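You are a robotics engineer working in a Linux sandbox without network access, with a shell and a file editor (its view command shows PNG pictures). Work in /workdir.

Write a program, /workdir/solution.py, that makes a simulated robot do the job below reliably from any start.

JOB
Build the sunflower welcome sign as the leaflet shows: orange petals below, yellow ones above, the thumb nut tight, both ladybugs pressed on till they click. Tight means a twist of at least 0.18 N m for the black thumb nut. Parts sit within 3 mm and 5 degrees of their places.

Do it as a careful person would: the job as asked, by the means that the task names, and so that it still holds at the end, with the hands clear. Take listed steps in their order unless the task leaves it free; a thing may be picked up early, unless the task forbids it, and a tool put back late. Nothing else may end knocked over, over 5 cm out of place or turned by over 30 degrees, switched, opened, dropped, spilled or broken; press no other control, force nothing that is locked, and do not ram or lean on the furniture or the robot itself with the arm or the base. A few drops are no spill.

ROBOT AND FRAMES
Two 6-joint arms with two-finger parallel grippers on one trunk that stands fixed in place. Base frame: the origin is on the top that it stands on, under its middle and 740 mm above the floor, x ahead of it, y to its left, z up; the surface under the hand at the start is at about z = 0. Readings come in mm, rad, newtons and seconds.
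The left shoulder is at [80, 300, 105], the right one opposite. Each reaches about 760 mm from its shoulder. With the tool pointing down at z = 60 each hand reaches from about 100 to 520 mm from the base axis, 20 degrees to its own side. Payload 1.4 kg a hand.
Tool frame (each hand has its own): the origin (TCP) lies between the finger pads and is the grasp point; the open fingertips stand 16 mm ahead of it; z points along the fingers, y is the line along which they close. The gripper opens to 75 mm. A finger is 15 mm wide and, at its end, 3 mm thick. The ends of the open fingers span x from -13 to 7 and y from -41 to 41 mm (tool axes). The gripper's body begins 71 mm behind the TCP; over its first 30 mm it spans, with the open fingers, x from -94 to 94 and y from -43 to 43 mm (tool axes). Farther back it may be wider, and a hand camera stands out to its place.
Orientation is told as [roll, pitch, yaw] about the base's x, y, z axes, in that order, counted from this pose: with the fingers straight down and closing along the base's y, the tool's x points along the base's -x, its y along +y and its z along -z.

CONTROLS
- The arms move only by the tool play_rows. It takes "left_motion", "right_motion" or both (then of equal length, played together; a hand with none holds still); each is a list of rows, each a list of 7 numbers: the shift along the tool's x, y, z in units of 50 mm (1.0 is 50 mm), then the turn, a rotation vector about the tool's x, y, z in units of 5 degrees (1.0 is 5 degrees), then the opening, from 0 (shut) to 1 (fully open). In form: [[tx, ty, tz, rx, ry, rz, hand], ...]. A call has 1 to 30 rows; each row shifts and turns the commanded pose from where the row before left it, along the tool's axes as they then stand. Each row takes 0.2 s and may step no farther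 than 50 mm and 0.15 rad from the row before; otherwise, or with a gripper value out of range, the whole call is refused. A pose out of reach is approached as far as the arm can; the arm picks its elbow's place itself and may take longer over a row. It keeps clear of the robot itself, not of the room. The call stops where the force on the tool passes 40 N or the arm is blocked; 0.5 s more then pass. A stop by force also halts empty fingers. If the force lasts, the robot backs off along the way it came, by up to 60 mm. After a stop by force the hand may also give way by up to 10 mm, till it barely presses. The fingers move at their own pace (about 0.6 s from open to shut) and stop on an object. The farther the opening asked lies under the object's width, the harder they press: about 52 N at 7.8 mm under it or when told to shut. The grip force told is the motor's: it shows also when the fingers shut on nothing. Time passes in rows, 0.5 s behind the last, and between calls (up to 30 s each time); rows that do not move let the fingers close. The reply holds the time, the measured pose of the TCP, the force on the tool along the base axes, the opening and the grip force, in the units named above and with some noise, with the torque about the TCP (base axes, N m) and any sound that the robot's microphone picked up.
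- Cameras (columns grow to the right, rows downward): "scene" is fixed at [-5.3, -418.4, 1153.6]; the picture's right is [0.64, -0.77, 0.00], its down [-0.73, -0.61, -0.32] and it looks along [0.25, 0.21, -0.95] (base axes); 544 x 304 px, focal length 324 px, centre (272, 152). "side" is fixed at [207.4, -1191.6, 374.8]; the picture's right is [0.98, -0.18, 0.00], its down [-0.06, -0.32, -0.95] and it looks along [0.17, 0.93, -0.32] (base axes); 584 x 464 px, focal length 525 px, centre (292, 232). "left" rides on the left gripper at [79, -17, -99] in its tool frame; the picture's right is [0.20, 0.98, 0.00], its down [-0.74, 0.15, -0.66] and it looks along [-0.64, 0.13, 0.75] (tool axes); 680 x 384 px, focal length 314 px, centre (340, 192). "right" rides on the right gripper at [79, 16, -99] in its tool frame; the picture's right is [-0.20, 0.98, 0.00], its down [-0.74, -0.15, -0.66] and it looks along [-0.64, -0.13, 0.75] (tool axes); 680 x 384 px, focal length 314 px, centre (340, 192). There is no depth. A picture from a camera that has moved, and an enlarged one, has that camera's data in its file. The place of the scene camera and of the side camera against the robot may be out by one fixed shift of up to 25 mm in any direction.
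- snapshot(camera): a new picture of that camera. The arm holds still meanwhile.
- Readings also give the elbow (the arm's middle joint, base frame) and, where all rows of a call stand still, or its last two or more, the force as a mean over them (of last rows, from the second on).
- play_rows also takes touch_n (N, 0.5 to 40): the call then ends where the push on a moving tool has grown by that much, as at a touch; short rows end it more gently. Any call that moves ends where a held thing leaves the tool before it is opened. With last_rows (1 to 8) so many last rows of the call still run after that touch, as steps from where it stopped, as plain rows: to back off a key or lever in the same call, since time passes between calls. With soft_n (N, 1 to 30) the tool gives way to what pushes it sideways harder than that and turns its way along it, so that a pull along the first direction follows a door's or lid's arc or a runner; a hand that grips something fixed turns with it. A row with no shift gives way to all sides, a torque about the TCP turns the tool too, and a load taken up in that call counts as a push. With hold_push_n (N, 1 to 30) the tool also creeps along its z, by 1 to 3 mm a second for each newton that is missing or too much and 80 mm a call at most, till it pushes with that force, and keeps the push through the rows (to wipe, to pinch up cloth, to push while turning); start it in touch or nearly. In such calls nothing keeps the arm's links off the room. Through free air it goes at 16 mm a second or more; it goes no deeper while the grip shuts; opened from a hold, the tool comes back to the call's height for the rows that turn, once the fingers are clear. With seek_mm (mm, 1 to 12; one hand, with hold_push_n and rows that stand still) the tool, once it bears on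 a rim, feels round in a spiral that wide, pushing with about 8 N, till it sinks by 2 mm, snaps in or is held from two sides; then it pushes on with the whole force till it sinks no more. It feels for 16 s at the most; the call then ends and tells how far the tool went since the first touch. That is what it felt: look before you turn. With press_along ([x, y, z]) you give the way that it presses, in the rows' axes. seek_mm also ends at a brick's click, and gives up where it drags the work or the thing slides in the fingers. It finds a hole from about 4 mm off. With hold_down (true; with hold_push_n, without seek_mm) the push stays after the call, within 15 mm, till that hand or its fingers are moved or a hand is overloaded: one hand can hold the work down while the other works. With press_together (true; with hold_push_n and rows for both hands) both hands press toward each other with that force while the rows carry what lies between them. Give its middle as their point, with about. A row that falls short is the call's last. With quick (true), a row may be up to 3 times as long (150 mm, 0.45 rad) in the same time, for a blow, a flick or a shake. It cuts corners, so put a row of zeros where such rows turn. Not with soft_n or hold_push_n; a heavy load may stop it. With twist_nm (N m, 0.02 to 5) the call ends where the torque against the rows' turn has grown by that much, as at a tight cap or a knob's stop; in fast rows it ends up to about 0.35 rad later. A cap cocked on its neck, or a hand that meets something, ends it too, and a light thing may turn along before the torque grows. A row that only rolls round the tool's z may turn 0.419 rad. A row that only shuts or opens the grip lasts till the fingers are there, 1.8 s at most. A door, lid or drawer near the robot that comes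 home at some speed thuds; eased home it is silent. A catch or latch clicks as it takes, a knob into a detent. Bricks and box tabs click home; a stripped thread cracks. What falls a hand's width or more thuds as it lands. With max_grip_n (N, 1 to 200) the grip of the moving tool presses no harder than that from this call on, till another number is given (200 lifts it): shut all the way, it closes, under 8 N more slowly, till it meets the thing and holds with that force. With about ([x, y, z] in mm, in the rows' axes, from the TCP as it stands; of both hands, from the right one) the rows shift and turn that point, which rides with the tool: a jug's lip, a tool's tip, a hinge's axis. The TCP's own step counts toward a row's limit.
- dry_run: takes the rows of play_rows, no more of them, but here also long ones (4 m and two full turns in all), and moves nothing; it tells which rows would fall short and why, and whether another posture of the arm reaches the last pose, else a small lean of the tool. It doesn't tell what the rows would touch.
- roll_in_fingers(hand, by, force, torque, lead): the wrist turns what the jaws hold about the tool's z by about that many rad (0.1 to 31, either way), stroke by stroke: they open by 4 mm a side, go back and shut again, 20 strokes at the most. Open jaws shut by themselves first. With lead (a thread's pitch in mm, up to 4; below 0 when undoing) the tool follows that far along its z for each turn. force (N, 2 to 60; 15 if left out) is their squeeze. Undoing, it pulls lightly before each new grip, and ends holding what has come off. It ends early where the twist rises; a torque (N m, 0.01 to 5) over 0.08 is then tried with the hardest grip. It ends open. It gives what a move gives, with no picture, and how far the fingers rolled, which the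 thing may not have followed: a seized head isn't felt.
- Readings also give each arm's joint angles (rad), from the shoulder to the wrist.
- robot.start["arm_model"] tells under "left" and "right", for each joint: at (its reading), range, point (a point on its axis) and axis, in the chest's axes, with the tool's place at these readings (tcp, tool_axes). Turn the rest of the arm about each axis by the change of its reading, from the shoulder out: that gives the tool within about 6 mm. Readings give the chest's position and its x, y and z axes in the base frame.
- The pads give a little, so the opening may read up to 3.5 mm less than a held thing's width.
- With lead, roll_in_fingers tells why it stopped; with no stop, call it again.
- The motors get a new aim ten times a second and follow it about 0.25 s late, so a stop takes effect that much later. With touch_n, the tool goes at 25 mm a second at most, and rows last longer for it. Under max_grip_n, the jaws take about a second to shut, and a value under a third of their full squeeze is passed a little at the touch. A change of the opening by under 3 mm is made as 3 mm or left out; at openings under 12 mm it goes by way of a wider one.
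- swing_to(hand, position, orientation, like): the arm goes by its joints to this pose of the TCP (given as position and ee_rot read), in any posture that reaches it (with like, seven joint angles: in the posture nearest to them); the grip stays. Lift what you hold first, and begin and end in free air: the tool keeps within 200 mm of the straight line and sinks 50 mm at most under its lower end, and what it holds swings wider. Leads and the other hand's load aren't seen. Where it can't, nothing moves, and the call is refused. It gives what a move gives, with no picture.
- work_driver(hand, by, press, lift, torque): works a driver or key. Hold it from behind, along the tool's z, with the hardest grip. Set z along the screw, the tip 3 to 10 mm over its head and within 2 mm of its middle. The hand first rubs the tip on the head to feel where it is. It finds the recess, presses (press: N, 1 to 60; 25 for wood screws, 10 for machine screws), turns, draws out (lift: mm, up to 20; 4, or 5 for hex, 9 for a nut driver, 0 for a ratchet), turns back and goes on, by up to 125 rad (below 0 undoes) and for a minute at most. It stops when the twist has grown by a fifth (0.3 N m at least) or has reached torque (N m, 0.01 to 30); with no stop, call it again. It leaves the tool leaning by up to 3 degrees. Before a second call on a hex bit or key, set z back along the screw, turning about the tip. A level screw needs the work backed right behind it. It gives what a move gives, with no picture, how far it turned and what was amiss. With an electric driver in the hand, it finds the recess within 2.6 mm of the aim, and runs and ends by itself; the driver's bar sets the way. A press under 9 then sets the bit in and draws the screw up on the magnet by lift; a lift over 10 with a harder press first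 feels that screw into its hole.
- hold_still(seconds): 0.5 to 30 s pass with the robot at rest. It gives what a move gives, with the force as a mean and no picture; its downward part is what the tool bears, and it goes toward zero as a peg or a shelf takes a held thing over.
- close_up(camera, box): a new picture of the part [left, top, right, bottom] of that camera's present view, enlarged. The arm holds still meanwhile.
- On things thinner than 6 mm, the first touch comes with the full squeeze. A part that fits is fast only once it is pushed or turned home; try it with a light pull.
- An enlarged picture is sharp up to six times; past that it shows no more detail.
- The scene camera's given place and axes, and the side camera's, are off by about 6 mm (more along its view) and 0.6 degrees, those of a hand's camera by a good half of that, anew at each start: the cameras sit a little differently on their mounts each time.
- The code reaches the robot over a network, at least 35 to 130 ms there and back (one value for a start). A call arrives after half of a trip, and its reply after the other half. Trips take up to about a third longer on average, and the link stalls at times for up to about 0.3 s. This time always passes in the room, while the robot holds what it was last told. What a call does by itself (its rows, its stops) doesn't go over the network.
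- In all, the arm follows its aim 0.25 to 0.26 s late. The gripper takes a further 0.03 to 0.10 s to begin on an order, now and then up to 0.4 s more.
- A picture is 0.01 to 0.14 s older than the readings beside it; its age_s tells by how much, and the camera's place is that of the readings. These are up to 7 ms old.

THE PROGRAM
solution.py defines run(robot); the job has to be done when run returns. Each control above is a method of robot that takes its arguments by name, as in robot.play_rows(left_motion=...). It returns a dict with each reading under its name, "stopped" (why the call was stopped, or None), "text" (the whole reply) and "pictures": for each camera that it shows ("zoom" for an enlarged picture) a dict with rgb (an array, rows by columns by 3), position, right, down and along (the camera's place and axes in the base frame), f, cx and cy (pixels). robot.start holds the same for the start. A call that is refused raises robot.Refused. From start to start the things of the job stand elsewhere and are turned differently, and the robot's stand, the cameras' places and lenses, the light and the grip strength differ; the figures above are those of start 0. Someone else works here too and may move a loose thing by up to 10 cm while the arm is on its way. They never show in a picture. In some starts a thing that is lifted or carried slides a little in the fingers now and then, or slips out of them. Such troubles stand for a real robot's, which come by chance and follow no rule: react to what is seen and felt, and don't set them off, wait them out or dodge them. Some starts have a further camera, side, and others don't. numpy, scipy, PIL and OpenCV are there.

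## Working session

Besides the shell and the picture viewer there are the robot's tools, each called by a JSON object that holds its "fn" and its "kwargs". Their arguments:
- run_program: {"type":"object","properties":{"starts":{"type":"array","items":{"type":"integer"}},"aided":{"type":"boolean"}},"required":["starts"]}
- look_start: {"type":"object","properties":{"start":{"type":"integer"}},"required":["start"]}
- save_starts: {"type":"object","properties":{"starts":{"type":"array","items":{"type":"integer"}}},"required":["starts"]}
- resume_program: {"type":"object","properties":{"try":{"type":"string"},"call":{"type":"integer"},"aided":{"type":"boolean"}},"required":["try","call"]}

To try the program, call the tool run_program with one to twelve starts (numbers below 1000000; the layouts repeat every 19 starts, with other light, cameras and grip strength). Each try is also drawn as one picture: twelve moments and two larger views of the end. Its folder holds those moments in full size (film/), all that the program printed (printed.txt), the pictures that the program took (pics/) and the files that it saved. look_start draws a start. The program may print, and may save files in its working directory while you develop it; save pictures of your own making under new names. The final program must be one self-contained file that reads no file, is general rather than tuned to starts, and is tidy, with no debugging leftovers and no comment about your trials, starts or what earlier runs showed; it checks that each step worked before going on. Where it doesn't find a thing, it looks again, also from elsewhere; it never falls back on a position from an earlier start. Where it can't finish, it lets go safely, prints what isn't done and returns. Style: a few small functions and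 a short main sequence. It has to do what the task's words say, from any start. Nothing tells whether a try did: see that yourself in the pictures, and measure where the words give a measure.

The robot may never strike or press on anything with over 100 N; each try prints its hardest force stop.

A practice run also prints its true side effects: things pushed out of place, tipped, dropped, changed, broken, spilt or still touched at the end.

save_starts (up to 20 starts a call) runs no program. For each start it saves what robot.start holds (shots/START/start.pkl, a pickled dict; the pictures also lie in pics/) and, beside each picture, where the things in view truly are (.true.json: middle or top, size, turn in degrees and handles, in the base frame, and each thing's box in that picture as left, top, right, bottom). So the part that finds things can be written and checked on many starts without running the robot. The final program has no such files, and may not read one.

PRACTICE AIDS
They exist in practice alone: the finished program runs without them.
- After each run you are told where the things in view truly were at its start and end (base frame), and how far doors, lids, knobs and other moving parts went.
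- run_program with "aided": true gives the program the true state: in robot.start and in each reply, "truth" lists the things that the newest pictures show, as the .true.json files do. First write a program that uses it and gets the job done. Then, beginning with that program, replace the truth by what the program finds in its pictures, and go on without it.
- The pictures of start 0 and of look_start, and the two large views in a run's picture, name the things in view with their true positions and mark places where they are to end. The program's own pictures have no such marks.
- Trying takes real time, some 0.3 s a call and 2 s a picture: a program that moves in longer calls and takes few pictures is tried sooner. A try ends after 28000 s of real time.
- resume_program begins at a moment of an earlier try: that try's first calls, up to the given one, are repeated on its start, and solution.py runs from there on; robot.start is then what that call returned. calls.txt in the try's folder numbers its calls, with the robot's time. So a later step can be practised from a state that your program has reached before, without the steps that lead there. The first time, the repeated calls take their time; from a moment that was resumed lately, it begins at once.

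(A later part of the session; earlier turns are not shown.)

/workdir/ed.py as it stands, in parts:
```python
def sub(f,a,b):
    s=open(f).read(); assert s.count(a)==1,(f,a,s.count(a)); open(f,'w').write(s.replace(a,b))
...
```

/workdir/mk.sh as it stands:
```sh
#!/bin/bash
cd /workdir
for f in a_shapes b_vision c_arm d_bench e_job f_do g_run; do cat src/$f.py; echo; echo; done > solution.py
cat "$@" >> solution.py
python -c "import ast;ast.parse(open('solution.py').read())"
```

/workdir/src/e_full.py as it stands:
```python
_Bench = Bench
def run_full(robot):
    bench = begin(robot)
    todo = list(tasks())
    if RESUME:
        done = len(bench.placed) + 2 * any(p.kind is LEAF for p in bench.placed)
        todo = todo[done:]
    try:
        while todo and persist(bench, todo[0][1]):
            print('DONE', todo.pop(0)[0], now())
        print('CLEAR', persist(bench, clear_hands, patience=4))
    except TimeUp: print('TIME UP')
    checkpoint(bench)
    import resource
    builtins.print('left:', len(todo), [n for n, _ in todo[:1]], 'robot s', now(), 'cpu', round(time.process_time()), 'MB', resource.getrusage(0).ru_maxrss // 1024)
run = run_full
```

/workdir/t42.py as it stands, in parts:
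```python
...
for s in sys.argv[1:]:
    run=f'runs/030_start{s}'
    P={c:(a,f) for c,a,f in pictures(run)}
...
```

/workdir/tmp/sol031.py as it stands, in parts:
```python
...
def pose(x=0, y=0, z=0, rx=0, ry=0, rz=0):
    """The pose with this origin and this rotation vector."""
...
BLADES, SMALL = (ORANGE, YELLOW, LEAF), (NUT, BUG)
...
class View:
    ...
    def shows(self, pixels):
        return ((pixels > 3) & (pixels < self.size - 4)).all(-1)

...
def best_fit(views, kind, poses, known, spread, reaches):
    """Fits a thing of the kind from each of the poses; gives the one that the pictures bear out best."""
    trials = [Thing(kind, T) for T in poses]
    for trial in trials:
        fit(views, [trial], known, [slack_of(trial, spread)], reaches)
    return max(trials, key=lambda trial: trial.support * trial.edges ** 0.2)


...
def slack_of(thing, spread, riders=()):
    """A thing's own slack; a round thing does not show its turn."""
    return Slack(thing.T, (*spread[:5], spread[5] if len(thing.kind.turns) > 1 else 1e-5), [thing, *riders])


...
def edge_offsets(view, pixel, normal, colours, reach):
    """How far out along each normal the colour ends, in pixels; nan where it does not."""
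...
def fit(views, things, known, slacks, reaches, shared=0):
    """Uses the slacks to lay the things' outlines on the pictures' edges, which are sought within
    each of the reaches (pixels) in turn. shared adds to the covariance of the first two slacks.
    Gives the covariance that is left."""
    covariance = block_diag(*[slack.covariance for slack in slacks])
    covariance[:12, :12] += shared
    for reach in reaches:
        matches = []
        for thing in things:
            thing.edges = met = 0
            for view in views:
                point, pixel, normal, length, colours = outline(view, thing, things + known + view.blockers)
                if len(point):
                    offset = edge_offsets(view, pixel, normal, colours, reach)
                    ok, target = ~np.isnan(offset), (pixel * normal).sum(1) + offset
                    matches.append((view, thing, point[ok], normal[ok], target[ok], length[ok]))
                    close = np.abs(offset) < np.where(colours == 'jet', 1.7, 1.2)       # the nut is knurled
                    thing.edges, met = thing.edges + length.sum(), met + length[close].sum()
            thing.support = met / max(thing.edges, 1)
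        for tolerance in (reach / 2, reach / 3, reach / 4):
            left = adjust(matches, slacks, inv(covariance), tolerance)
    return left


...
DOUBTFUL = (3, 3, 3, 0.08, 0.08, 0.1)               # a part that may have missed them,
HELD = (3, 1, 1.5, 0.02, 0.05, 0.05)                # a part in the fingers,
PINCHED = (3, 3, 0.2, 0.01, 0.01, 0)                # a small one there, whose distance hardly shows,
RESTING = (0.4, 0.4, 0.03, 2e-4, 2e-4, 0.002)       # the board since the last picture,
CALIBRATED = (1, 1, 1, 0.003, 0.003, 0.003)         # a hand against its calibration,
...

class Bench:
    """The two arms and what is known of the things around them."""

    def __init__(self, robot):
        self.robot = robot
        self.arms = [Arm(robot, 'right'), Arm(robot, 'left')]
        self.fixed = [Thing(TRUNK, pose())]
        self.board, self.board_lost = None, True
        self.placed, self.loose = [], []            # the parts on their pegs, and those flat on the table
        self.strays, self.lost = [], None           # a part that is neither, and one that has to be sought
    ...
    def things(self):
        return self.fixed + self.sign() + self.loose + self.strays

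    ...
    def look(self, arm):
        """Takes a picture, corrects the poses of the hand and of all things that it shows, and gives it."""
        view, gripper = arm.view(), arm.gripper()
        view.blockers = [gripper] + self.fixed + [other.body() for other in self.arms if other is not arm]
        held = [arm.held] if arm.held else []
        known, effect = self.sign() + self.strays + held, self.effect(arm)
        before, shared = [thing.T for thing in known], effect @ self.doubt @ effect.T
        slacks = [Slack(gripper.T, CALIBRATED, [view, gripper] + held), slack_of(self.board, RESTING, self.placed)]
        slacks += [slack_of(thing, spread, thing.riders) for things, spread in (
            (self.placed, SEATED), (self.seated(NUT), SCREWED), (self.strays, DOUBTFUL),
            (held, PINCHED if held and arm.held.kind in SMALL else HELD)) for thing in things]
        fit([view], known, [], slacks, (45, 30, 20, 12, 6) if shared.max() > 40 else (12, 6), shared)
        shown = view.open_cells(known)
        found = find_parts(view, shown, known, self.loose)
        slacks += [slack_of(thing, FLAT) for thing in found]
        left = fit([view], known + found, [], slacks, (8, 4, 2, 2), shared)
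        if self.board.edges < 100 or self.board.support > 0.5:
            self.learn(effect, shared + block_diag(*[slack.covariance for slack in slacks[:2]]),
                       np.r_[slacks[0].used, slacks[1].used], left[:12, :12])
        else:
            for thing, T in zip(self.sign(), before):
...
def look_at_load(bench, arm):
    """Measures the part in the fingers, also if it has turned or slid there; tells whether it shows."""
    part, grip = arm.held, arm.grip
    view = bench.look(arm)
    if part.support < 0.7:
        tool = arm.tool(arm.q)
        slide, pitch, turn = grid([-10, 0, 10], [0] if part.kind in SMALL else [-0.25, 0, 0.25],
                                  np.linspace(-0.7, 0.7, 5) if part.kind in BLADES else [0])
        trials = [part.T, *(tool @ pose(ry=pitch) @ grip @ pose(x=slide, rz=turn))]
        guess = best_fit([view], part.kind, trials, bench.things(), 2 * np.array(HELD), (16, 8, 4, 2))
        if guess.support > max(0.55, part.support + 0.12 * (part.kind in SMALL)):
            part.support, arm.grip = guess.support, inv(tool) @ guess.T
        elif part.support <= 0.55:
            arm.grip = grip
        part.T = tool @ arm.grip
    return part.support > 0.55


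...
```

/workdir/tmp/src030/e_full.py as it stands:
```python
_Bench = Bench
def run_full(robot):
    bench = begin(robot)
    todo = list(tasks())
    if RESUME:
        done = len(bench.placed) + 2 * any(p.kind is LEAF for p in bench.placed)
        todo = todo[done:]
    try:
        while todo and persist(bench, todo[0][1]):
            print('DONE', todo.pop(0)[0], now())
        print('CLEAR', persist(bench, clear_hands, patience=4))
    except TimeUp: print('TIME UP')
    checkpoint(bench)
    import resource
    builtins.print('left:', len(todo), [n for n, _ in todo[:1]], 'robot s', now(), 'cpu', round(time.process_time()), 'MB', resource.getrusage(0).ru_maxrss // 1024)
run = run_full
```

View /workdir/tmp/m.png

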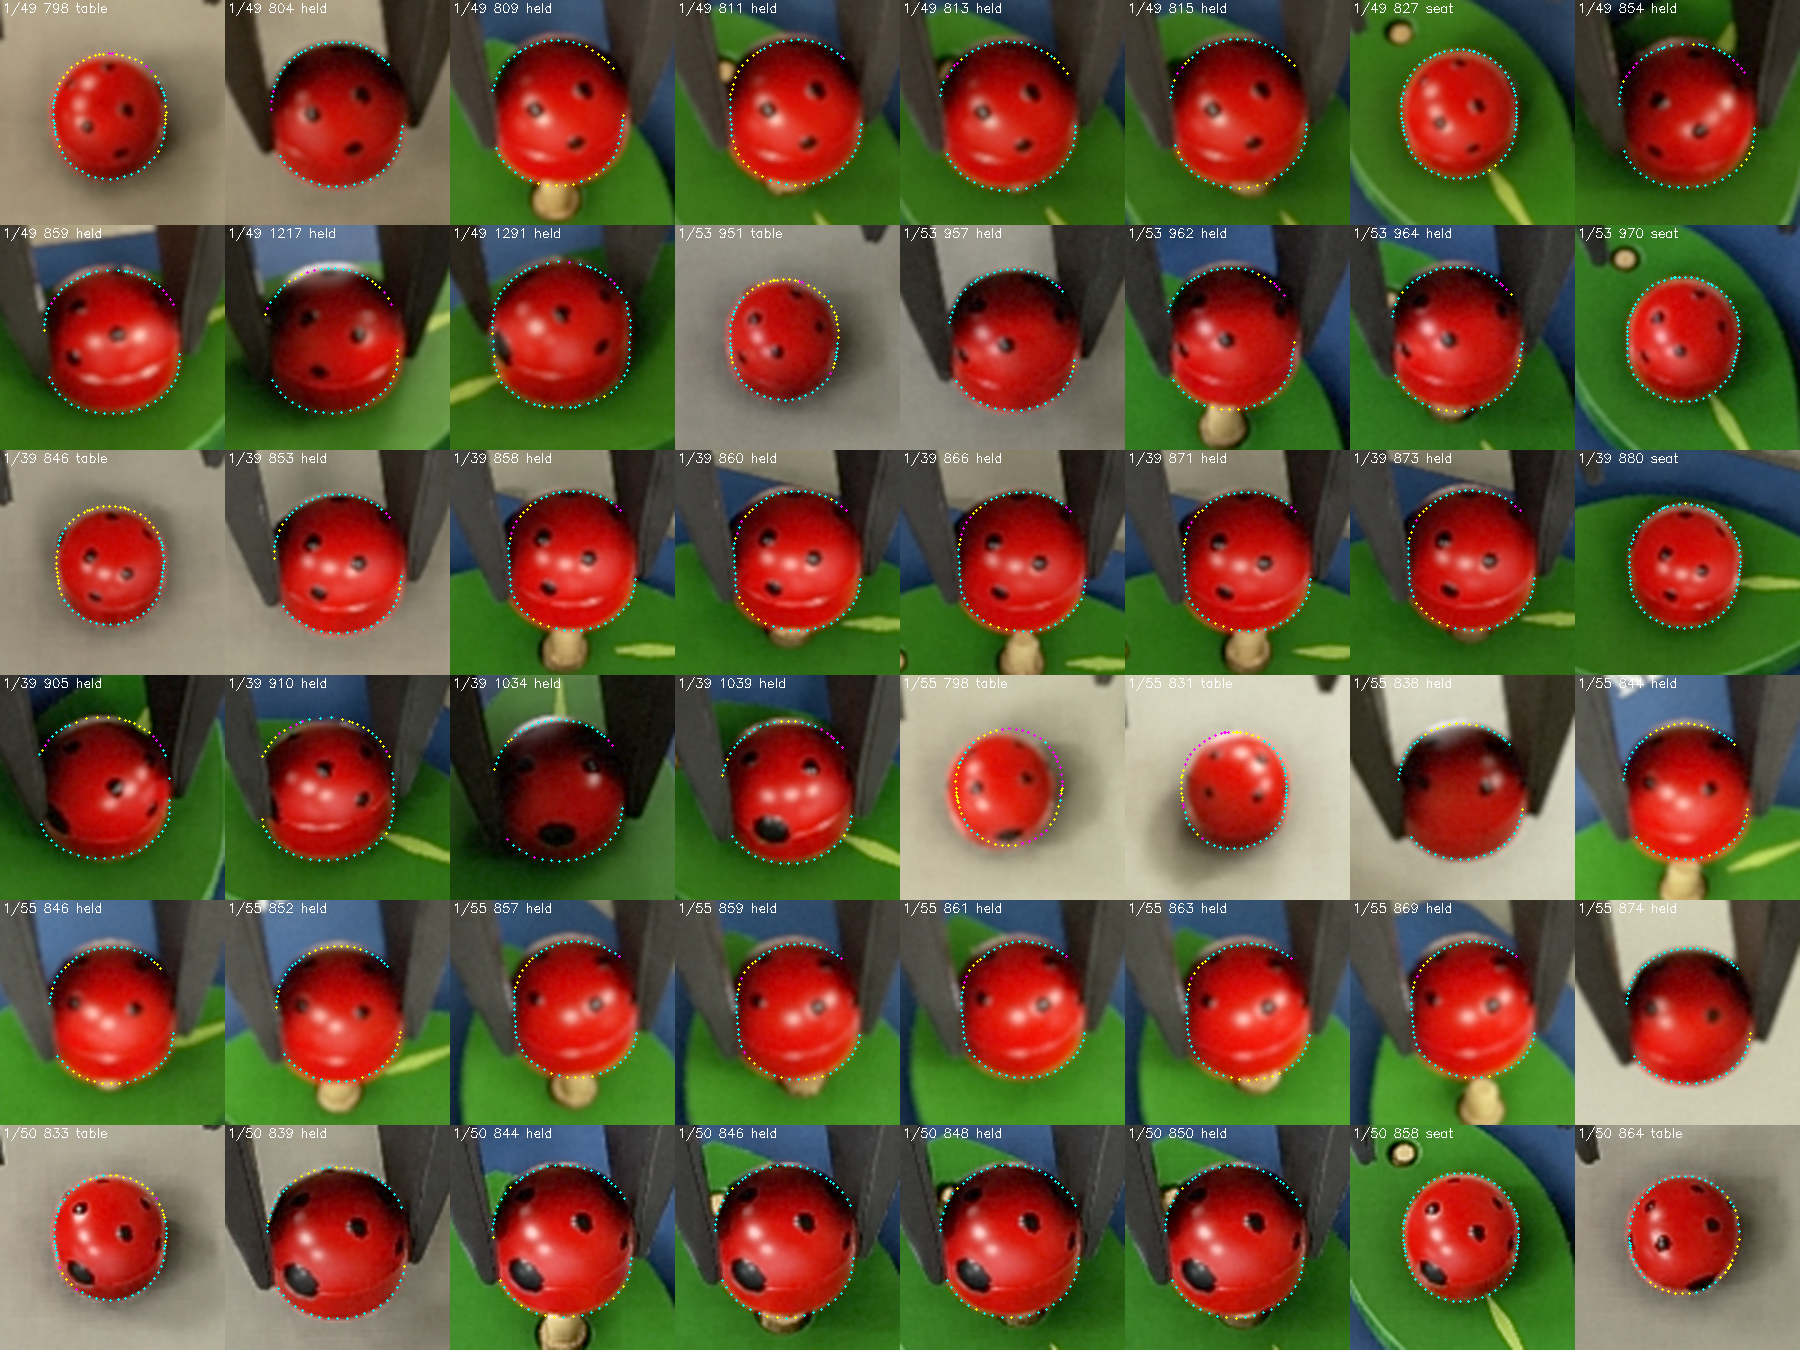

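```bash
cd /workdir; cp -r src tmp/src031; PYTHONPATH=. python - <<'EOF'
from ed import *
sub(B,"""                    offset = edge_offsets(view, pixel, normal, colours, reach)
""","""                    offset = edge_offsets(view, pixel, normal, colours, reach + (thing.kind in SMALL))
                    if thing.kind in SMALL and not np.isnan(offset).all():      # blur makes them seem to swell or shrink
                        offset -= np.clip(np.nanmedian(offset), -1.2, 1.2)
""")
sub(F,"""        guess = best_fit([view], part.kind, trials, bench.things(), 2 * np.array(HELD), (16, 8, 4, 2))
""","""        guess = best_fit([view], part.kind, trials, bench.things(), 2 * in_fingers(part), (16, 8, 4, 2))
""")
sub(D,"""            (held, PINCHED if held and arm.held.kind in SMALL else HELD)) for thing in things]
""","""            ) for thing in things]
        slacks += [slack_of(part, in_fingers(part)) for part in held]
""")
sub(D,"""(self.strays, DOUBTFUL),
            ) for thing in things]""","""(self.strays, DOUBTFUL)) for thing in things]""")
sub(D,"""HELD = (3, 1, 1.5, 0.02, 0.05, 0.05)                # a part in the fingers,
PINCHED = (3, 3, 0.2, 0.01, 0.01, 0)                # a small one there, whose distance hardly shows,
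""","")
sub(D,"""class Bench:
""","""def in_fingers(part):
    \"\"\"The spread of a held part's pose. How far off a small one is hardly shows.\"\"\"
    return np.array((3, 3, 0.2, 0.01, 0.01, 0) if part.kind in SMALL else (3, 1, 1.5, 0.02, 0.05, 0.05))


class Bench:
""")
EOF
./mk.sh src/dbg.py src/e_full.py
export OMP_NUM_THREADS=1
(python t46.py BUG 031/49 031/53 031/39 031/55 031/50) > tmp/a.txt 2>&1 &
OUT=tmp/m2.png python t46.py BUG 031/54 031/56 031/42 031/45 031/46 031/51 > tmp/b.txt 2>&1; wait; cat tmp/a.txt tmp/b.txt
```

```text
031_start49 791 table s0.86/153 med-1.3
031_start49 803 grip [-0.  0.  3.] | [-0.9  1.4  3.3] s0.96/144 med-1.3 | [-1.3  2.2  3.3] s0.90/154 med-0.2 | [-1.4  2.3  3.3] s0.97/154 med-0.0 | [-1.3  2.1  3.3] s0.96/153 med-0.1 | [-1.3  2.2  3.3] s0.85/154 med-0.1 | SEATED 1.1 [0.7 0.  0.6] s0.96/151 med+1.1
031_start49 852 grip [-0.  0.  4.] | [-2.8 -0.   3.6] s0.65/159 med-0.8 | [-3.3  0.2  3.7] s0.84/162 med-1.1
031_start49 1215 grip [-0.  0.  3.] | [-0.6  0.7  3.5] s0.67/143 med-0.9 | the board is not where it was
031_start49 1285 grip [-1. -0.  4.] | [-9.4 -4.7  4.4] s0.69/180 med-1.5
031_start53 944 table s0.87/147 med-1.0
031_start53 956 grip [-0. -0.  3.] | [-0.1  0.8  3.4] s0.97/127 med-1.0 | [0.1 1.6 3.4] s0.78/136 med-0.3 | [-0.   1.6  3.4] s0.86/136 med-0.0 | SEATED 0.9 [ 0.5 -0.1  0.1] s1.00/146 med+1.1
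031_start53 993 grip [-1.  1.  4.] | the board is not where it was
031_start39 840 table s0.92/145 med-1.0
031_start39 852 grip [0. 0. 4.] | [0.1 0.3 4.3] s0.85/132 med-1.0 | [0.7 0.7 4.3] s0.73/138 med-0.0 | [0.8 0.7 4.3] s0.80/138 med-0.2
031_start39 864 grip [-2.  0.  7.] | [-1.8 -0.   7.3] s0.74/138 med+0.6 | [-1.7 -0.1  7.3] s0.72/136 med+0.7 | [-1.5 -0.1  7.3] s0.72/136 med+0.5 | SEATED 0.8 [-0.6 -0.2  0.5] s0.98/147 med+0.8
031_start39 903 grip [ 1. -1.  4.] | [ 2.8 -1.8  4.3] s0.84/147 med-1.1 | [ 3.4 -2.4  4.3] s0.86/153 med-1.3
031_start39 1032 grip [-0.  1.  3.] | [0.2 0.7 2.7] s0.85/128 med-1.0 | [ 0.1 -0.2  2.7] s0.80/131 med-1.1
031_start55 792 table s0.71/142 med-1.3
031_start55 825 table s0.88/142 med-1.4
031_start55 837 grip [0. 0. 3.] | [0.3 0.4 2.7] s0.80/126 med-1.4 | [0.3 0.3 2.7] s0.70/126 med-1.3 | [-0.4 -0.6  2.7] s0.88/129 med-0.3
031_start55 850 grip [2. 2. 7.] | [2.3 2.8 7.1] s0.85/121 med-0.4 | [2.2 2.7 7.1] s0.82/124 med-0.6 | [2.7 1.8 7.1] s0.74/137 med-0.0 | [2.6 1.8 7.1] s0.88/137 med+0.1 | [2.7 1.8 7.1] s0.71/137 med+0.0
031_start55 867 grip [3. 2. 7.] | [2.3 2.7 7.1] s0.78/124 med-0.5 | [2.4 3.  7.1] s0.98/124 med-0.3
031_start50 827 table s0.85/152 med-0.8
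031_start50 838 grip [ 0. -0.  3.] | [-0.3  1.2  2.7] s0.98/146 med-0.5 | [-0.3  1.6  2.7] s0.86/149 med+0.0 | [-0.2  1.7  2.7] s0.91/152 med+0.1 | [-0.2  1.7  2.7] s0.93/152 med+0.1 | [-0.2  1.7  2.7] s0.93/152 med+0.1 | SEATED 1.0 [ 0.6  0.2 -0.3] s0.98/151 med+0.8
031_start50 858 table s0.92/144 med-0.9
031_start50 872 grip [-0. -1.  6.] | [-0.4  0.4  5.7] s0.75/152 med-0.9 | [-0.3  1.1  5.7] s0.84/156 med+0.3 | [-0.4  1.   5.7] s0.89/152 med+0.4 | SEATED 1.3 [-0.1  0.4  0.9] s0.92/146 med+0.6
031_start54 801 table s0.76/145 med-1.2
031_start54 813 grip [-0. -1.  4.] | [-0.3 -0.   4.1] s0.93/139 med-0.8 | [-0.1  0.1  4.1] s0.84/139 med-0.8 | [0.  0.5 4.1] s0.81/139 med-0.1 | SEATED 1.6 [-0.9 -0.   0.8] s0.86/143 med-0.1
031_start54 830 table s0.80/121 med-0.5
031_start54 857 table s1.00/140 med-1.0
031_start54 873 grip [4. 0. 9.] | [2.5 1.  9.3] s0.82/148 med+0.2 | [3.7 1.  9.3] s0.89/152 med+0.3
031_start56 891 table s0.95/143 med-1.0
031_start56 904 grip [-0. -1.  5.] | [-0.4  0.7  5.4] s0.76/141 med-1.1 | [0.1 1.3 5.4] s0.69/151 med-0.4 | [0.2 1.4 5.4] s0.69/148 med-0.4 | [0.2 1.3 5.4] s0.73/149 med-0.4 | SEATED 1.6 [-0.8  0.3  0.7] s1.00/142 med-0.1
031_start56 921 table s0.92/145 med+0.1
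031_start56 936 grip [1. 0. 5.] | [-0.3  0.   5. ] s0.73/144 med-0.3 | [-0.3 -0.4  5. ] s0.87/141 med+0.1 | [-0.1 -0.3  5. ] s0.65/138 med+0.4 | SEATED 0.4 [ 0.1 -0.   0.2] s0.98/138 med+0.9
031_start42 905 table s0.84/145 med-1.3
031_start42 918 grip [0. 0. 3.] | [0.5 0.6 2.9] s0.79/127 med-1.3 | [-0.1 -0.2  2.9] s0.79/129 med-0.5 | [-0.1 -0.3  2.9] s0.79/129 med-0.5 | [-0.2 -0.3  2.9] s0.82/129 med-0.4 | [-0.1 -0.2  2.9] s0.79/129 med-0.4 | SEATED 0.7 [0.1 0.1 0.4] s0.88/143 med+1.0
031_start42 948 table s1.00/130 med-0.5
031_start42 954 table s1.00/127 med+1.3
031_start42 969 table s0.93/140 med-0.9
031_start45 895 table s0.81/145 med-1.2
031_start45 907 grip [-0.  0.  4.] | [ 1.9 -0.1  4.2] s0.87/131 med-0.9 | [ 1.4 -0.3  4.2] s0.85/131 med-0.0 | [ 1.5 -0.4  4.2] s0.85/131 med+0.0 | [ 1.7 -0.8  4.2] s0.73/128 med-0.7 | SEATED 1.0 [-0.3 -0.2  0.2] s0.90/142 med+0.9
031_start45 923 table s0.99/142 med-0.7
031_start45 938 grip [4. 0. 9.] | [2.9 1.5 9.2] s0.88/159 med+0.6 | [2.8 1.5 9.2] s0.79/159 med+1.1
031_start45 948 table s0.91/154 med-1.1
031_start46 944 table s0.91/144 med-1.0
031_start46 974 grip [ 1. -2.  7.] | [ 1.5 -0.9  7.1] s0.82/144 med+0.7 | [ 1.4 -1.1  7.1] s0.83/142 med+0.5 | [ 1.4 -1.1  7.1] s0.65/142 med+0.5 | SEATED 0.7 [0.  0.3 0.3] s0.78/150 med-0.0
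031_start46 990 table s0.97/134 med-0.2
031_start46 1005 grip [ 2. -4.  9.] | [0.5 1.9 8.8] s0.78/142 med+1.4 | [0.7 1.7 8.8] s0.82/142 med+1.2
031_start46 1016 table s0.88/143 med-0.8
031_start51 833 table s0.90/143 med-0.8
031_start51 844 grip [0. 0. 3.] | [-0.4 -0.8  2.9] s0.86/139 med-0.5 | [-0.5 -0.9  2.9] s0.96/143 med-0.2 | [-0.6 -0.9  2.9] s0.97/143 med-0.2 | [-0.5 -1.   2.9] s0.97/146 med-0.2 | [-0.6 -0.9  2.9] s0.88/143 med-0.2 | SEATED 1.2 [-0.6  0.4  0.4] s0.92/143 med+0.5
031_start51 863 table s0.86/143 med-0.4
031_start51 876 grip [1. 1. 4.] | [0.5 0.2 4.3] s0.87/140 med-0.2 | [0.4 0.  4.3] s0.95/144 med+0.1 | [0.4 0.  4.3] s0.94/147 med+0.0 | [0.4 0.  4.3] s0.92/144 med+0.0 | [0.4 0.  4.3] s0.92/147 med-0.0 | SEATED 1.1 [-0.2 -0.1  0.8] s0.94/142 med+0.4
```

View /workdir/tmp/m2.png

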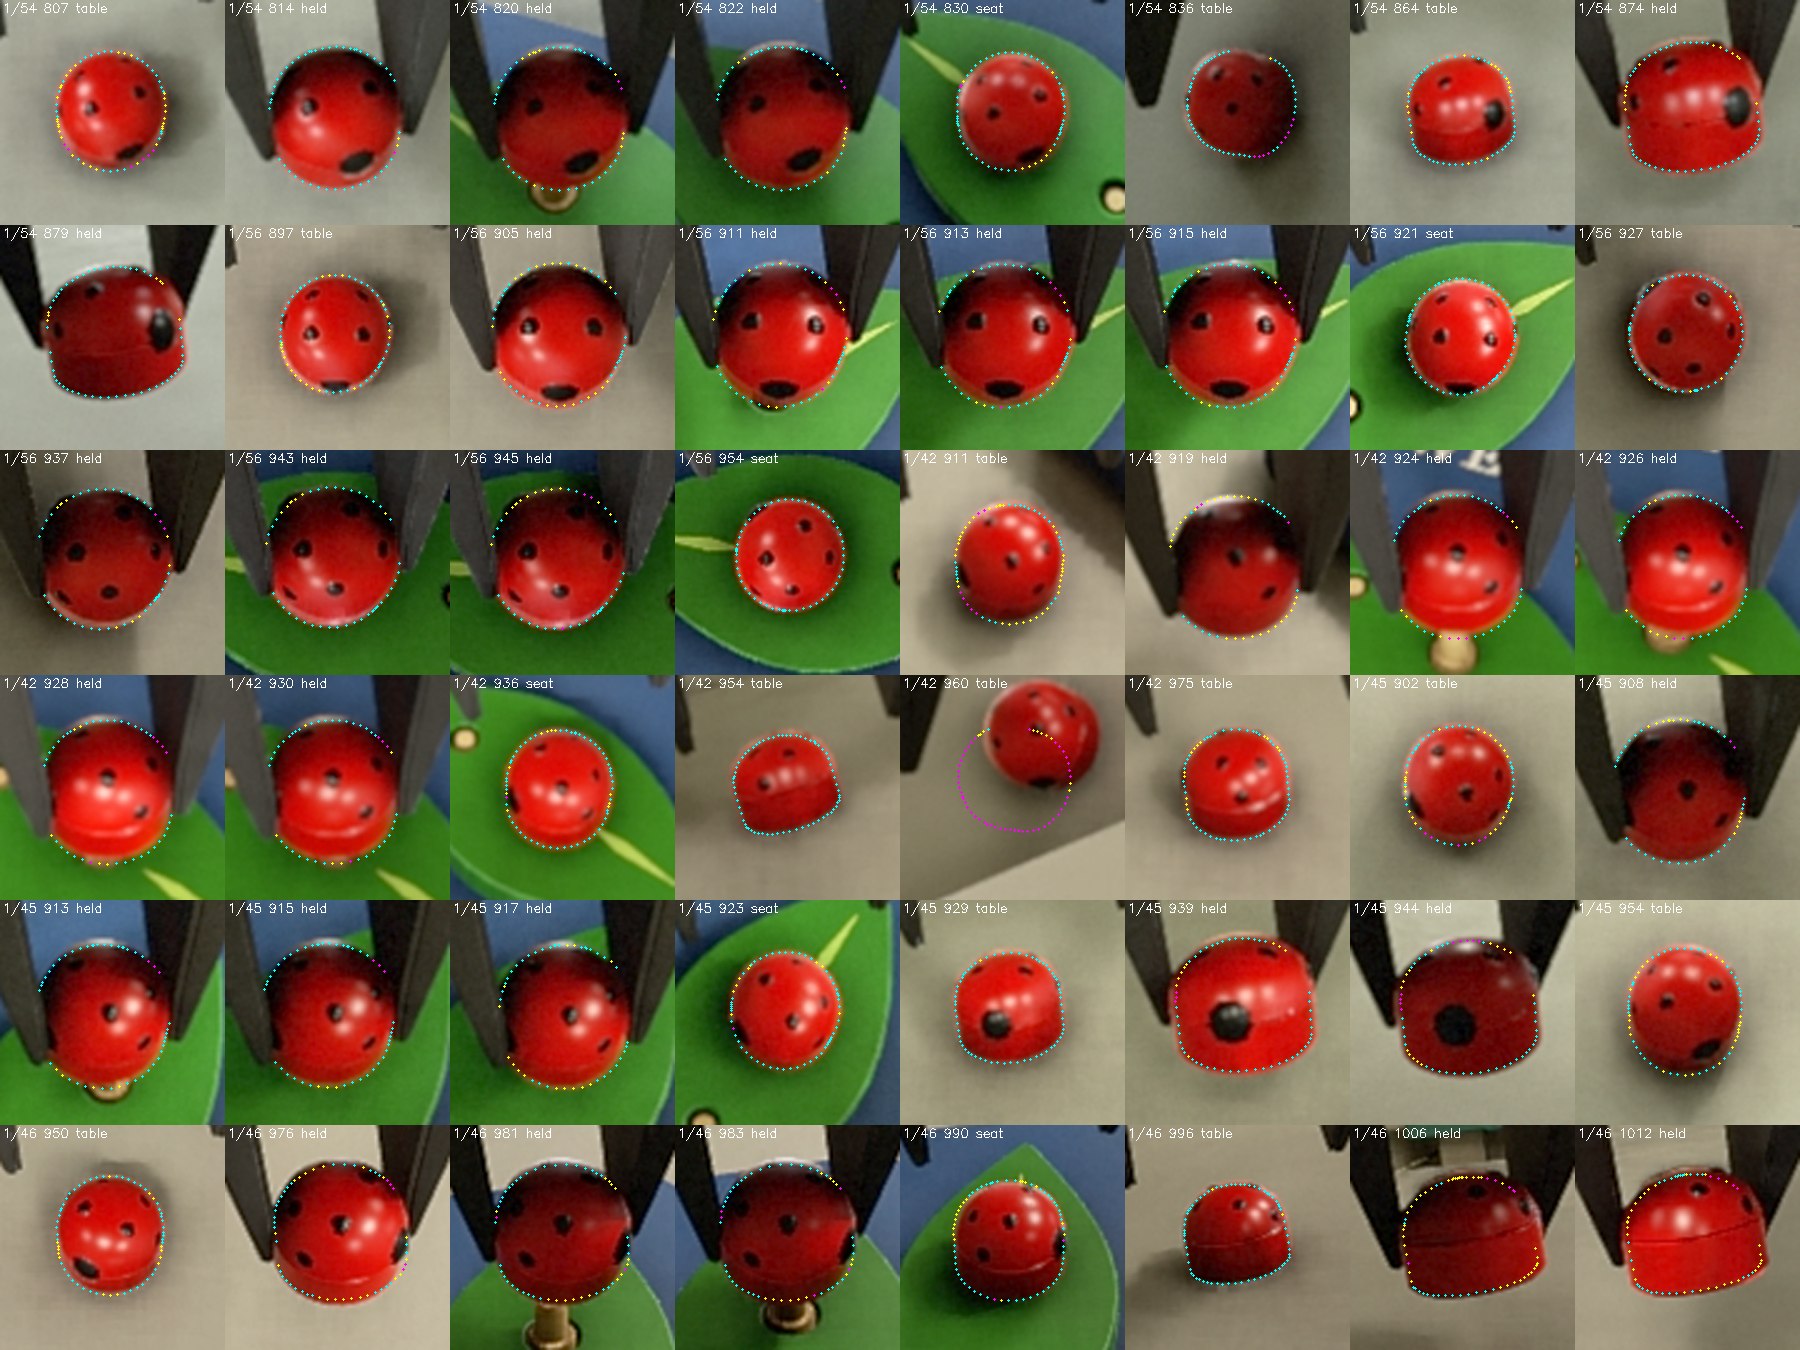

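```bash
cd /workdir; export OMP_NUM_THREADS=1
R="031/49 031/53 031/39 031/55 031/50 031/54 031/56 031/42 031/45 031/46 031/51"
(SOL=tmp/sol031.py OUT=tmp/m2.png python t46.py NUT $R) > tmp/a.txt 2>&1 &
python t46.py NUT $R > tmp/b.txt 2>&1; wait; cat tmp/a.txt; echo; cat tmp/b.txt
```

```text
031_start49 545 table s0.96/204 med-0.6
031_start49 557 grip [0. 0. 1.] | [0.5 1.1 1.1] s0.83/203 med-0.4 | [0.9 1.2 1.1] s0.73/209 med-0.6 | [0.2 0.9 1.1] s0.80/187 med-0.0 | [0.3 0.8 1.1] s0.78/187 med-0.2 | [0.4 0.7 1.1] s0.72/187 med-0.2 | SEATED 2.4 [-0.2 -0.  -1.8] s0.61/202 med-0.1
031_start53 685 table s0.96/196 med-0.1
031_start53 697 grip [ 0. -1.  3.] | [ 0.3 -0.3  3. ] s0.89/193 med+0.0 | [ 0.4 -0.3  3. ] s0.78/188 med+0.2 | [ 0.2 -0.3  3. ] s0.79/192 med+0.1 | SEATED 1.0 [-0.5  0.4 -0.3] s0.72/199 med+0.0
031_start39 620 table s0.86/196 med-0.1
031_start39 633 grip [-0. -0.  5.] | [0.8 1.1 5. ] s0.97/177 med-0.1 | [0.8 0.8 5.1] s0.92/177 med-0.1 | [1.3 1.  5. ] s0.73/179 med+0.1 | SEATED 1.5 [0.8 0.3 0.1] s0.60/195 med+0.0
031_start55 497 table s0.88/201 med-0.8
031_start55 509 grip [-0. -1.  5.] | [0.  0.1 5.4] s0.74/178 med-0.5 | [ 0.2 -0.1  5.4] s0.79/178 med-0.6 | [-0.  -0.1  5.4] s0.73/180 med-0.1 | [0.1 0.  5.4] s0.78/180 med-0.0 | [ 0.1 -0.1  5.3] s0.79/178 med+0.0 | SEATED 2.3 [-0.   0.7 -1.7] s0.49/189 med-0.2
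031_start50 595 table s0.99/205 med+0.1
031_start50 606 grip [-0.  0.  5.] | [1.  0.9 4.9] s0.83/207 med+0.4 | [1.1 0.9 4.8] s0.87/207 med+0.4 | [0.9 1.  4.8] s0.87/210 med+0.4 | SEATED 1.3 [ 0.3  0.1 -1.1] s0.90/204 med-0.0
031_start54 549 table s0.96/192 med-0.4
031_start54 561 grip [ 1. -2.  6.] | [ 1.  -1.8  6.4] s0.92/203 med-0.4 | [ 1.1 -1.8  6.5] s0.84/199 med-0.2 | [ 1.2 -1.6  6.5] s0.80/194 med-0.2 | SEATED 1.2 [ 0.   0.2 -0.7] s0.67/194 med-0.0
031_start56 595 table s0.98/185 med+0.1
031_start56 607 grip [ 1. -1.  7.] | [ 0.9 -0.1  6.7] s0.95/169 med+0.1 | [0.1 0.2 6.8] s1.00/159 med-0.4
031_start56 617 table s0.98/197 med-0.1
031_start56 628 grip [-0.  0.  4.] | [ 0.3 -0.   3.9] s0.97/173 med+0.0 | [ 0.2 -0.1  3.8] s0.92/176 med+0.1 | [0.4 0.1 3.8] s0.86/173 med+0.1 | [ 0.2 -0.   3.8] s0.90/171 med+0.0 | SEATED 1.0 [0.  0.4 0. ] s0.78/201 med+0.0
031_start42 608 table s0.86/194 med-0.1
031_start42 620 grip [-0.  0.  4.] | [ 0.4 -0.1  4.5] s0.84/201 med-0.4 | [ 0.5 -0.1  4.5] s0.87/200 med-0.1 | [ 0.7 -0.1  4.5] s0.84/200 med+0.3 | SEATED 2.7 [-0.5  0.2 -1.8] s0.72/192 med-0.0
031_start45 651 table s0.95/194 med+0.0
031_start45 664 grip [ 0. -0.  6.] | [-0.3  0.5  5.6] s0.98/172 med+0.1 | [-0.1  0.5  5.6] s0.90/174 med+0.2 | [-0.1  0.5  5.5] s0.84/174 med+0.1 | SEATED 2.0 [-1.2  0.7  0.3] s0.72/192 med-0.0
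031_start46 619 table s0.84/198 med+0.1
031_start46 630 grip [ 0. -1.  3.] | [-0.5 -2.5  3.4] s0.90/199 med+0.2 | [-0.3 -2.7  3.4] s0.85/196 med+0.2 | [ 0.2 -2.8  3.4] s0.74/196 med+0.0 | SEATED 1.9 [ 0.4 -0.1 -1.2] s0.70/194 med-0.2
031_start51 588 table s0.99/195 med+0.2
031_start51 601 grip [1. 0. 4.] | [ 2.  -0.   4.4] s0.99/197 med+0.0 | [ 2.  -0.   4.4] s0.95/197 med-0.0 | [ 2.  -0.1  4.4] s0.97/199 med+0.1 | SEATED 1.0 [-0.  -0.4 -0.4] s0.92/198 med+0.0

031_start49 545 table s1.00/203 med-0.5
031_start49 557 grip [0. 0. 1.] | [0.4 1.1 1.1] s0.91/198 med-0.5 | [0.6 0.9 1.1] s0.82/190 med-0.8 | [0.2 0.9 1.1] s0.76/190 med-0.1 | [0.3 0.8 1.1] s0.77/187 med-0.1 | [0.4 0.7 1.1] s0.75/187 med-0.2 | SEATED 2.4 [ 0.4  0.6 -2.1] s0.56/202 med-1.0
031_start53 685 table s0.98/196 med-0.1
031_start53 697 grip [ 0. -1.  3.] | [ 0.3 -0.4  3. ] s0.89/194 med+0.0 | [ 0.3 -0.7  3. ] s0.79/203 med+0.5 | [ 0.3 -0.3  3. ] s0.76/190 med+0.2 | SEATED 1.1 [-0.7  0.5  0.2] s0.70/200 med-0.3
031_start39 620 table s0.86/196 med-0.2
031_start39 633 grip [-0. -0.  5.] | [0.8 1.1 5. ] s0.95/177 med-0.0 | [0.9 0.9 5. ] s0.92/177 med-0.1 | [1.3 1.  5. ] s0.71/179 med+0.1 | SEATED 1.4 [ 0.7  0.1 -0.2] s0.61/195 med+0.1
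031_start55 497 table s0.94/202 med-0.8
031_start55 509 grip [-0. -1.  5.] | [-0.1 -0.2  5.3] s0.88/178 med-0.9 | [ 0.3 -0.4  5.3] s0.92/193 med-0.7 | [ 0.2 -0.5  5.3] s0.69/193 med-0.3 | [ 0.  -0.4  5.3] s0.78/180 med-0.6 | [ 0.1 -0.5  5.3] s0.76/188 med-0.5 | SEATED 1.5 [ 0.3  0.8 -0.8] s0.52/189 med-1.0
031_start50 595 table s0.99/205 med+0.1
031_start50 606 grip [-0.  0.  5.] | [1.1 0.8 4.9] s0.93/207 med+0.6 | [1.1 0.8 4.9] s0.91/207 med+0.4 | [1.  1.2 4.9] s0.92/210 med+0.6 | SEATED 0.3 [-0.2 -0.2  0.2] s0.89/206 med-0.3
031_start54 549 table s0.97/193 med-0.6
031_start54 561 grip [ 1. -2.  6.] | [ 1.  -1.8  6.3] s0.94/203 med-0.5 | [ 1.1 -1.9  6.3] s0.86/204 med-0.3 | [ 1.2 -1.7  6.3] s0.79/198 med-0.3 | SEATED 0.9 [-0.   0.4 -0.4] s0.65/195 med-0.1
031_start56 595 table s0.96/180 med+0.9
031_start56 607 grip [ 1. -1.  7.] | [ 0.6 -0.1  6.8] s0.93/168 med+0.3 | [0.3 0.  6.8] s0.97/163 med-0.4
031_start56 617 table s0.98/197 med-0.1
031_start56 628 grip [-0.  0.  4.] | [ 0.2 -0.1  3.9] s0.97/173 med+0.0 | [ 0.2 -0.1  3.9] s0.91/176 med+0.1 | [0.3 0.1 3.9] s0.82/173 med+0.1 | [0.2 0.  3.9] s0.90/171 med+0.2 | SEATED 1.4 [ 0.1 -0.1 -0.8] s0.77/199 med+0.3
031_start42 608 table s0.85/195 med-0.1
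031_start42 620 grip [-0.  0.  4.] | [ 0.5 -0.3  4.5] s0.92/201 med-0.5 | [ 0.5 -0.1  4.5] s0.87/201 med-0.1 | [ 0.6 -0.1  4.5] s0.83/200 med+0.3 | SEATED 1.2 [ 0.1  0.  -0.4] s0.70/194 med-0.3
031_start45 651 table s0.92/193 med+0.1
031_start45 664 grip [ 0. -0.  6.] | [-0.3  0.6  5.7] s0.98/173 med+0.2 | [-0.   0.6  5.7] s0.85/181 med+0.4 | [-0.1  0.6  5.7] s0.86/181 med+0.4 | SEATED 2.0 [-1.2  0.6  0.3] s0.69/192 med+0.1
031_start46 619 table s0.86/198 med+0.1
031_start46 630 grip [ 0. -1.  3.] | [-0.6 -2.4  3.4] s0.90/199 med+0.2 | [-0.5 -2.5  3.4] s0.93/193 med+0.5 | [-0.  -2.6  3.4] s0.73/193 med+0.3 | SEATED 1.0 [-0.  -0.4 -0. ] s0.71/196 med-0.4
031_start51 588 table s0.94/194 med+0.4
031_start51 601 grip [1. 0. 4.] | [ 2.  -0.   4.4] s0.97/199 med+0.1 | [ 2.  -0.   4.4] s0.90/196 med-0.0 | [ 2.  -0.1  4.5] s0.94/199 med+0.1 | SEATED 1.0 [-0.2 -0.4 -0.1] s0.92/199 med-0.0
```

```bash
cd /workdir; export OMP_NUM_THREADS=1; sed -i "s#run=f'runs/030_start{s}'#run='runs/'+s.replace('/','_start')#" t42.py; (python t42.py 031/49 031/53 031/39 031/55 031/50 031/54 031/56 031/42 031/45 031/46 031/51 > tmp/a.txt 2>&1 &) ; python t42.py 030/0 030/1 030/10 030/13 030/2 030/3 030/4 030/5 030/6 030/7 030/8 030/9 > tmp/b.txt 2>&1; sleep 5; cat tmp/a.txt tmp/b.txt | cut -c1-60 | column -c 200; awk '/DONE seed disc/{f=1} /DONE thumb/{f=0} f' runs/031_start55/log.txt | cut -c1-150
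```

```text
DONE seed disc 1 1178.8
== checkpoint 497
thumb nut right cost 1.5 [ 376. -584.   -0.    0.   -0.] r 425 grip [ 0. -0.  3.  0. 60.] open 43 t 1178.8
   fit104 [-0.3  0.   1.3 -0.2 -0.   0. ] [-0.1 -0.2 -0.  -0.  -0.  -0. ] bo1.00/66 or0.85/59 or0.30/57 st0.26/13 ye0.95/52 le0.95/298 th0.88/201
    width 30.0 grip [-0. -1.  5.  0. 60.]
== checkpoint 509
   fit105 [-0.2 -0.1  0.6 -0.   0.   0. ] [-0.1 -0.  -0.   0.  -0.  -0. ] bo1.00/90 or0.73/47 or0.00/2 th0.74/178 le0.88/313
  seat [ 244. -106.   72.    0.   93.] grip [ 0.  0.  5.  0. 60.] 0.74 t 1214.7
   fit106 [-0.5 -0.5 -0.4 -0.1  0.1 -0.1] [ 0.2 -0.4 -0.   0.   0.  -0.1] bo0.95/683 or1.00/42 or0.93/25 or0.00/5 or0.78/119 or0.86/153 ye0.99/144 ye0
   fit107 [-0.  0. -0. -0.  0.  0.] [ 0. -0. -0.  0.  0.  0.] bo0.96/676 or0.93/31 or0.87/13 or0.76/19 or0.80/119 or0.79/159 ye0.96/144 ye0.97/113 ye0
   fit108 [ 0.   0.1 -0.2  0.   0.  -0. ] [ 0.  0. -0.  0.  0. -0.] bo0.95/676 or1.00/31 or0.90/17 or0.67/14 or0.82/119 or0.74/158 ye0.93/144 ye0.94/1
   fit109 [ 0.1  0.  -0.3  0.   0.   0. ] [-0.  0. -0.  0.  0.  0.] bo0.96/678 or1.00/31 or0.79/17 or0.67/14 or0.82/119 or0.82/158 ye0.92/144 ye0.97/1
    lined [-1.6 -0.9  8.9 -0.1  0.1 -0. ] 0.79 [-2.  5.  3.  1. -2. -3.]
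      sink [-0.9 -0.2  6.1 -0.3  0.   0.1] [-0.3, -0.8, 2.4] 1247.5
      sink [-0.9 -0.   6.1 -0.4 -0.   0.1] [-0.6, -0.3, 2.3] 1255.5
      sink [ 0.8 -0.3  6.1 -0.7 -0.5  0.2] [0.2, -0.8, 2.1] 1263.4
      sink [-0.9 -0.   5.7 -0.5 -0.1  0.1] [-0.5, -0.7, 2.1] 1271.3
      sink [-0.4  0.4  5.8 -0.4 -0.4 -0.1] [-0.9, 0.6, 4.1] 1279.3
      sink [-0.8  0.6  0.5  0.1  0.1  0.1] [-0.3, 0.0, 0.9] 1289.5
    down True [ 0.7 -0.4  0.5  0.1  0.1  0.7] [-0.3, 0.0, 0.9]
   fit110 [ 0.1  0.  -0.5  0.  -0.  -0. ] [ 0.1  0.  -0.  -0.  -0.  -0. ] bo0.96/643 or0.97/56 or0.89/34 or0.76/110 or0.84/139 ye0.92/135 ye0.97/112 y
    sits 2.2 [-0.1  0.7 -1.6  0.  -1.5 -0. ] 0.49 188
Trying again: the thumb nut may not sit right
== checkpoint 536
   fit111 [ 0.2 -0.3 -1.3  0.3 -0.2  0.1] [ 0.2 -0.4 -0.   0.  -0.   0.1] bo0.90/743 or0.93/115 or0.83/99 or0.00/1 or0.98/79 or0.86/39 st0.24/7 ye0.99
   fit112 [-0.1  0.4 -0.1 -0.1 -0.2  0.2] [ 0.  -0.2  0.  -0.   0.   0. ] bo0.90/803 or0.00/14 or0.98/115 or0.73/106 or0.98/81 or0.94/58 ye0.99/105 ye
   fit113 [-0.5 -0.  -0.2  0.1  0.  -0.2] [-0.1 -0.1 -0.   0.  -0.  -0. ] bo0.84/528 or0.77/8 or0.93/32 or0.91/123 or1.00/23 or0.91/82 or1.00/29 ye1.0
  HUNT114 thumb nut [ 244. -107.   71.    2.   93.] -> [ 246. -109.   71.    0.   93.] 0.9 268 1320.1
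    sits 2.7 [-1.5 -1.3 -1.6 -0.1  0.3 -0.1] 0.9 188bash: column: command not found
```

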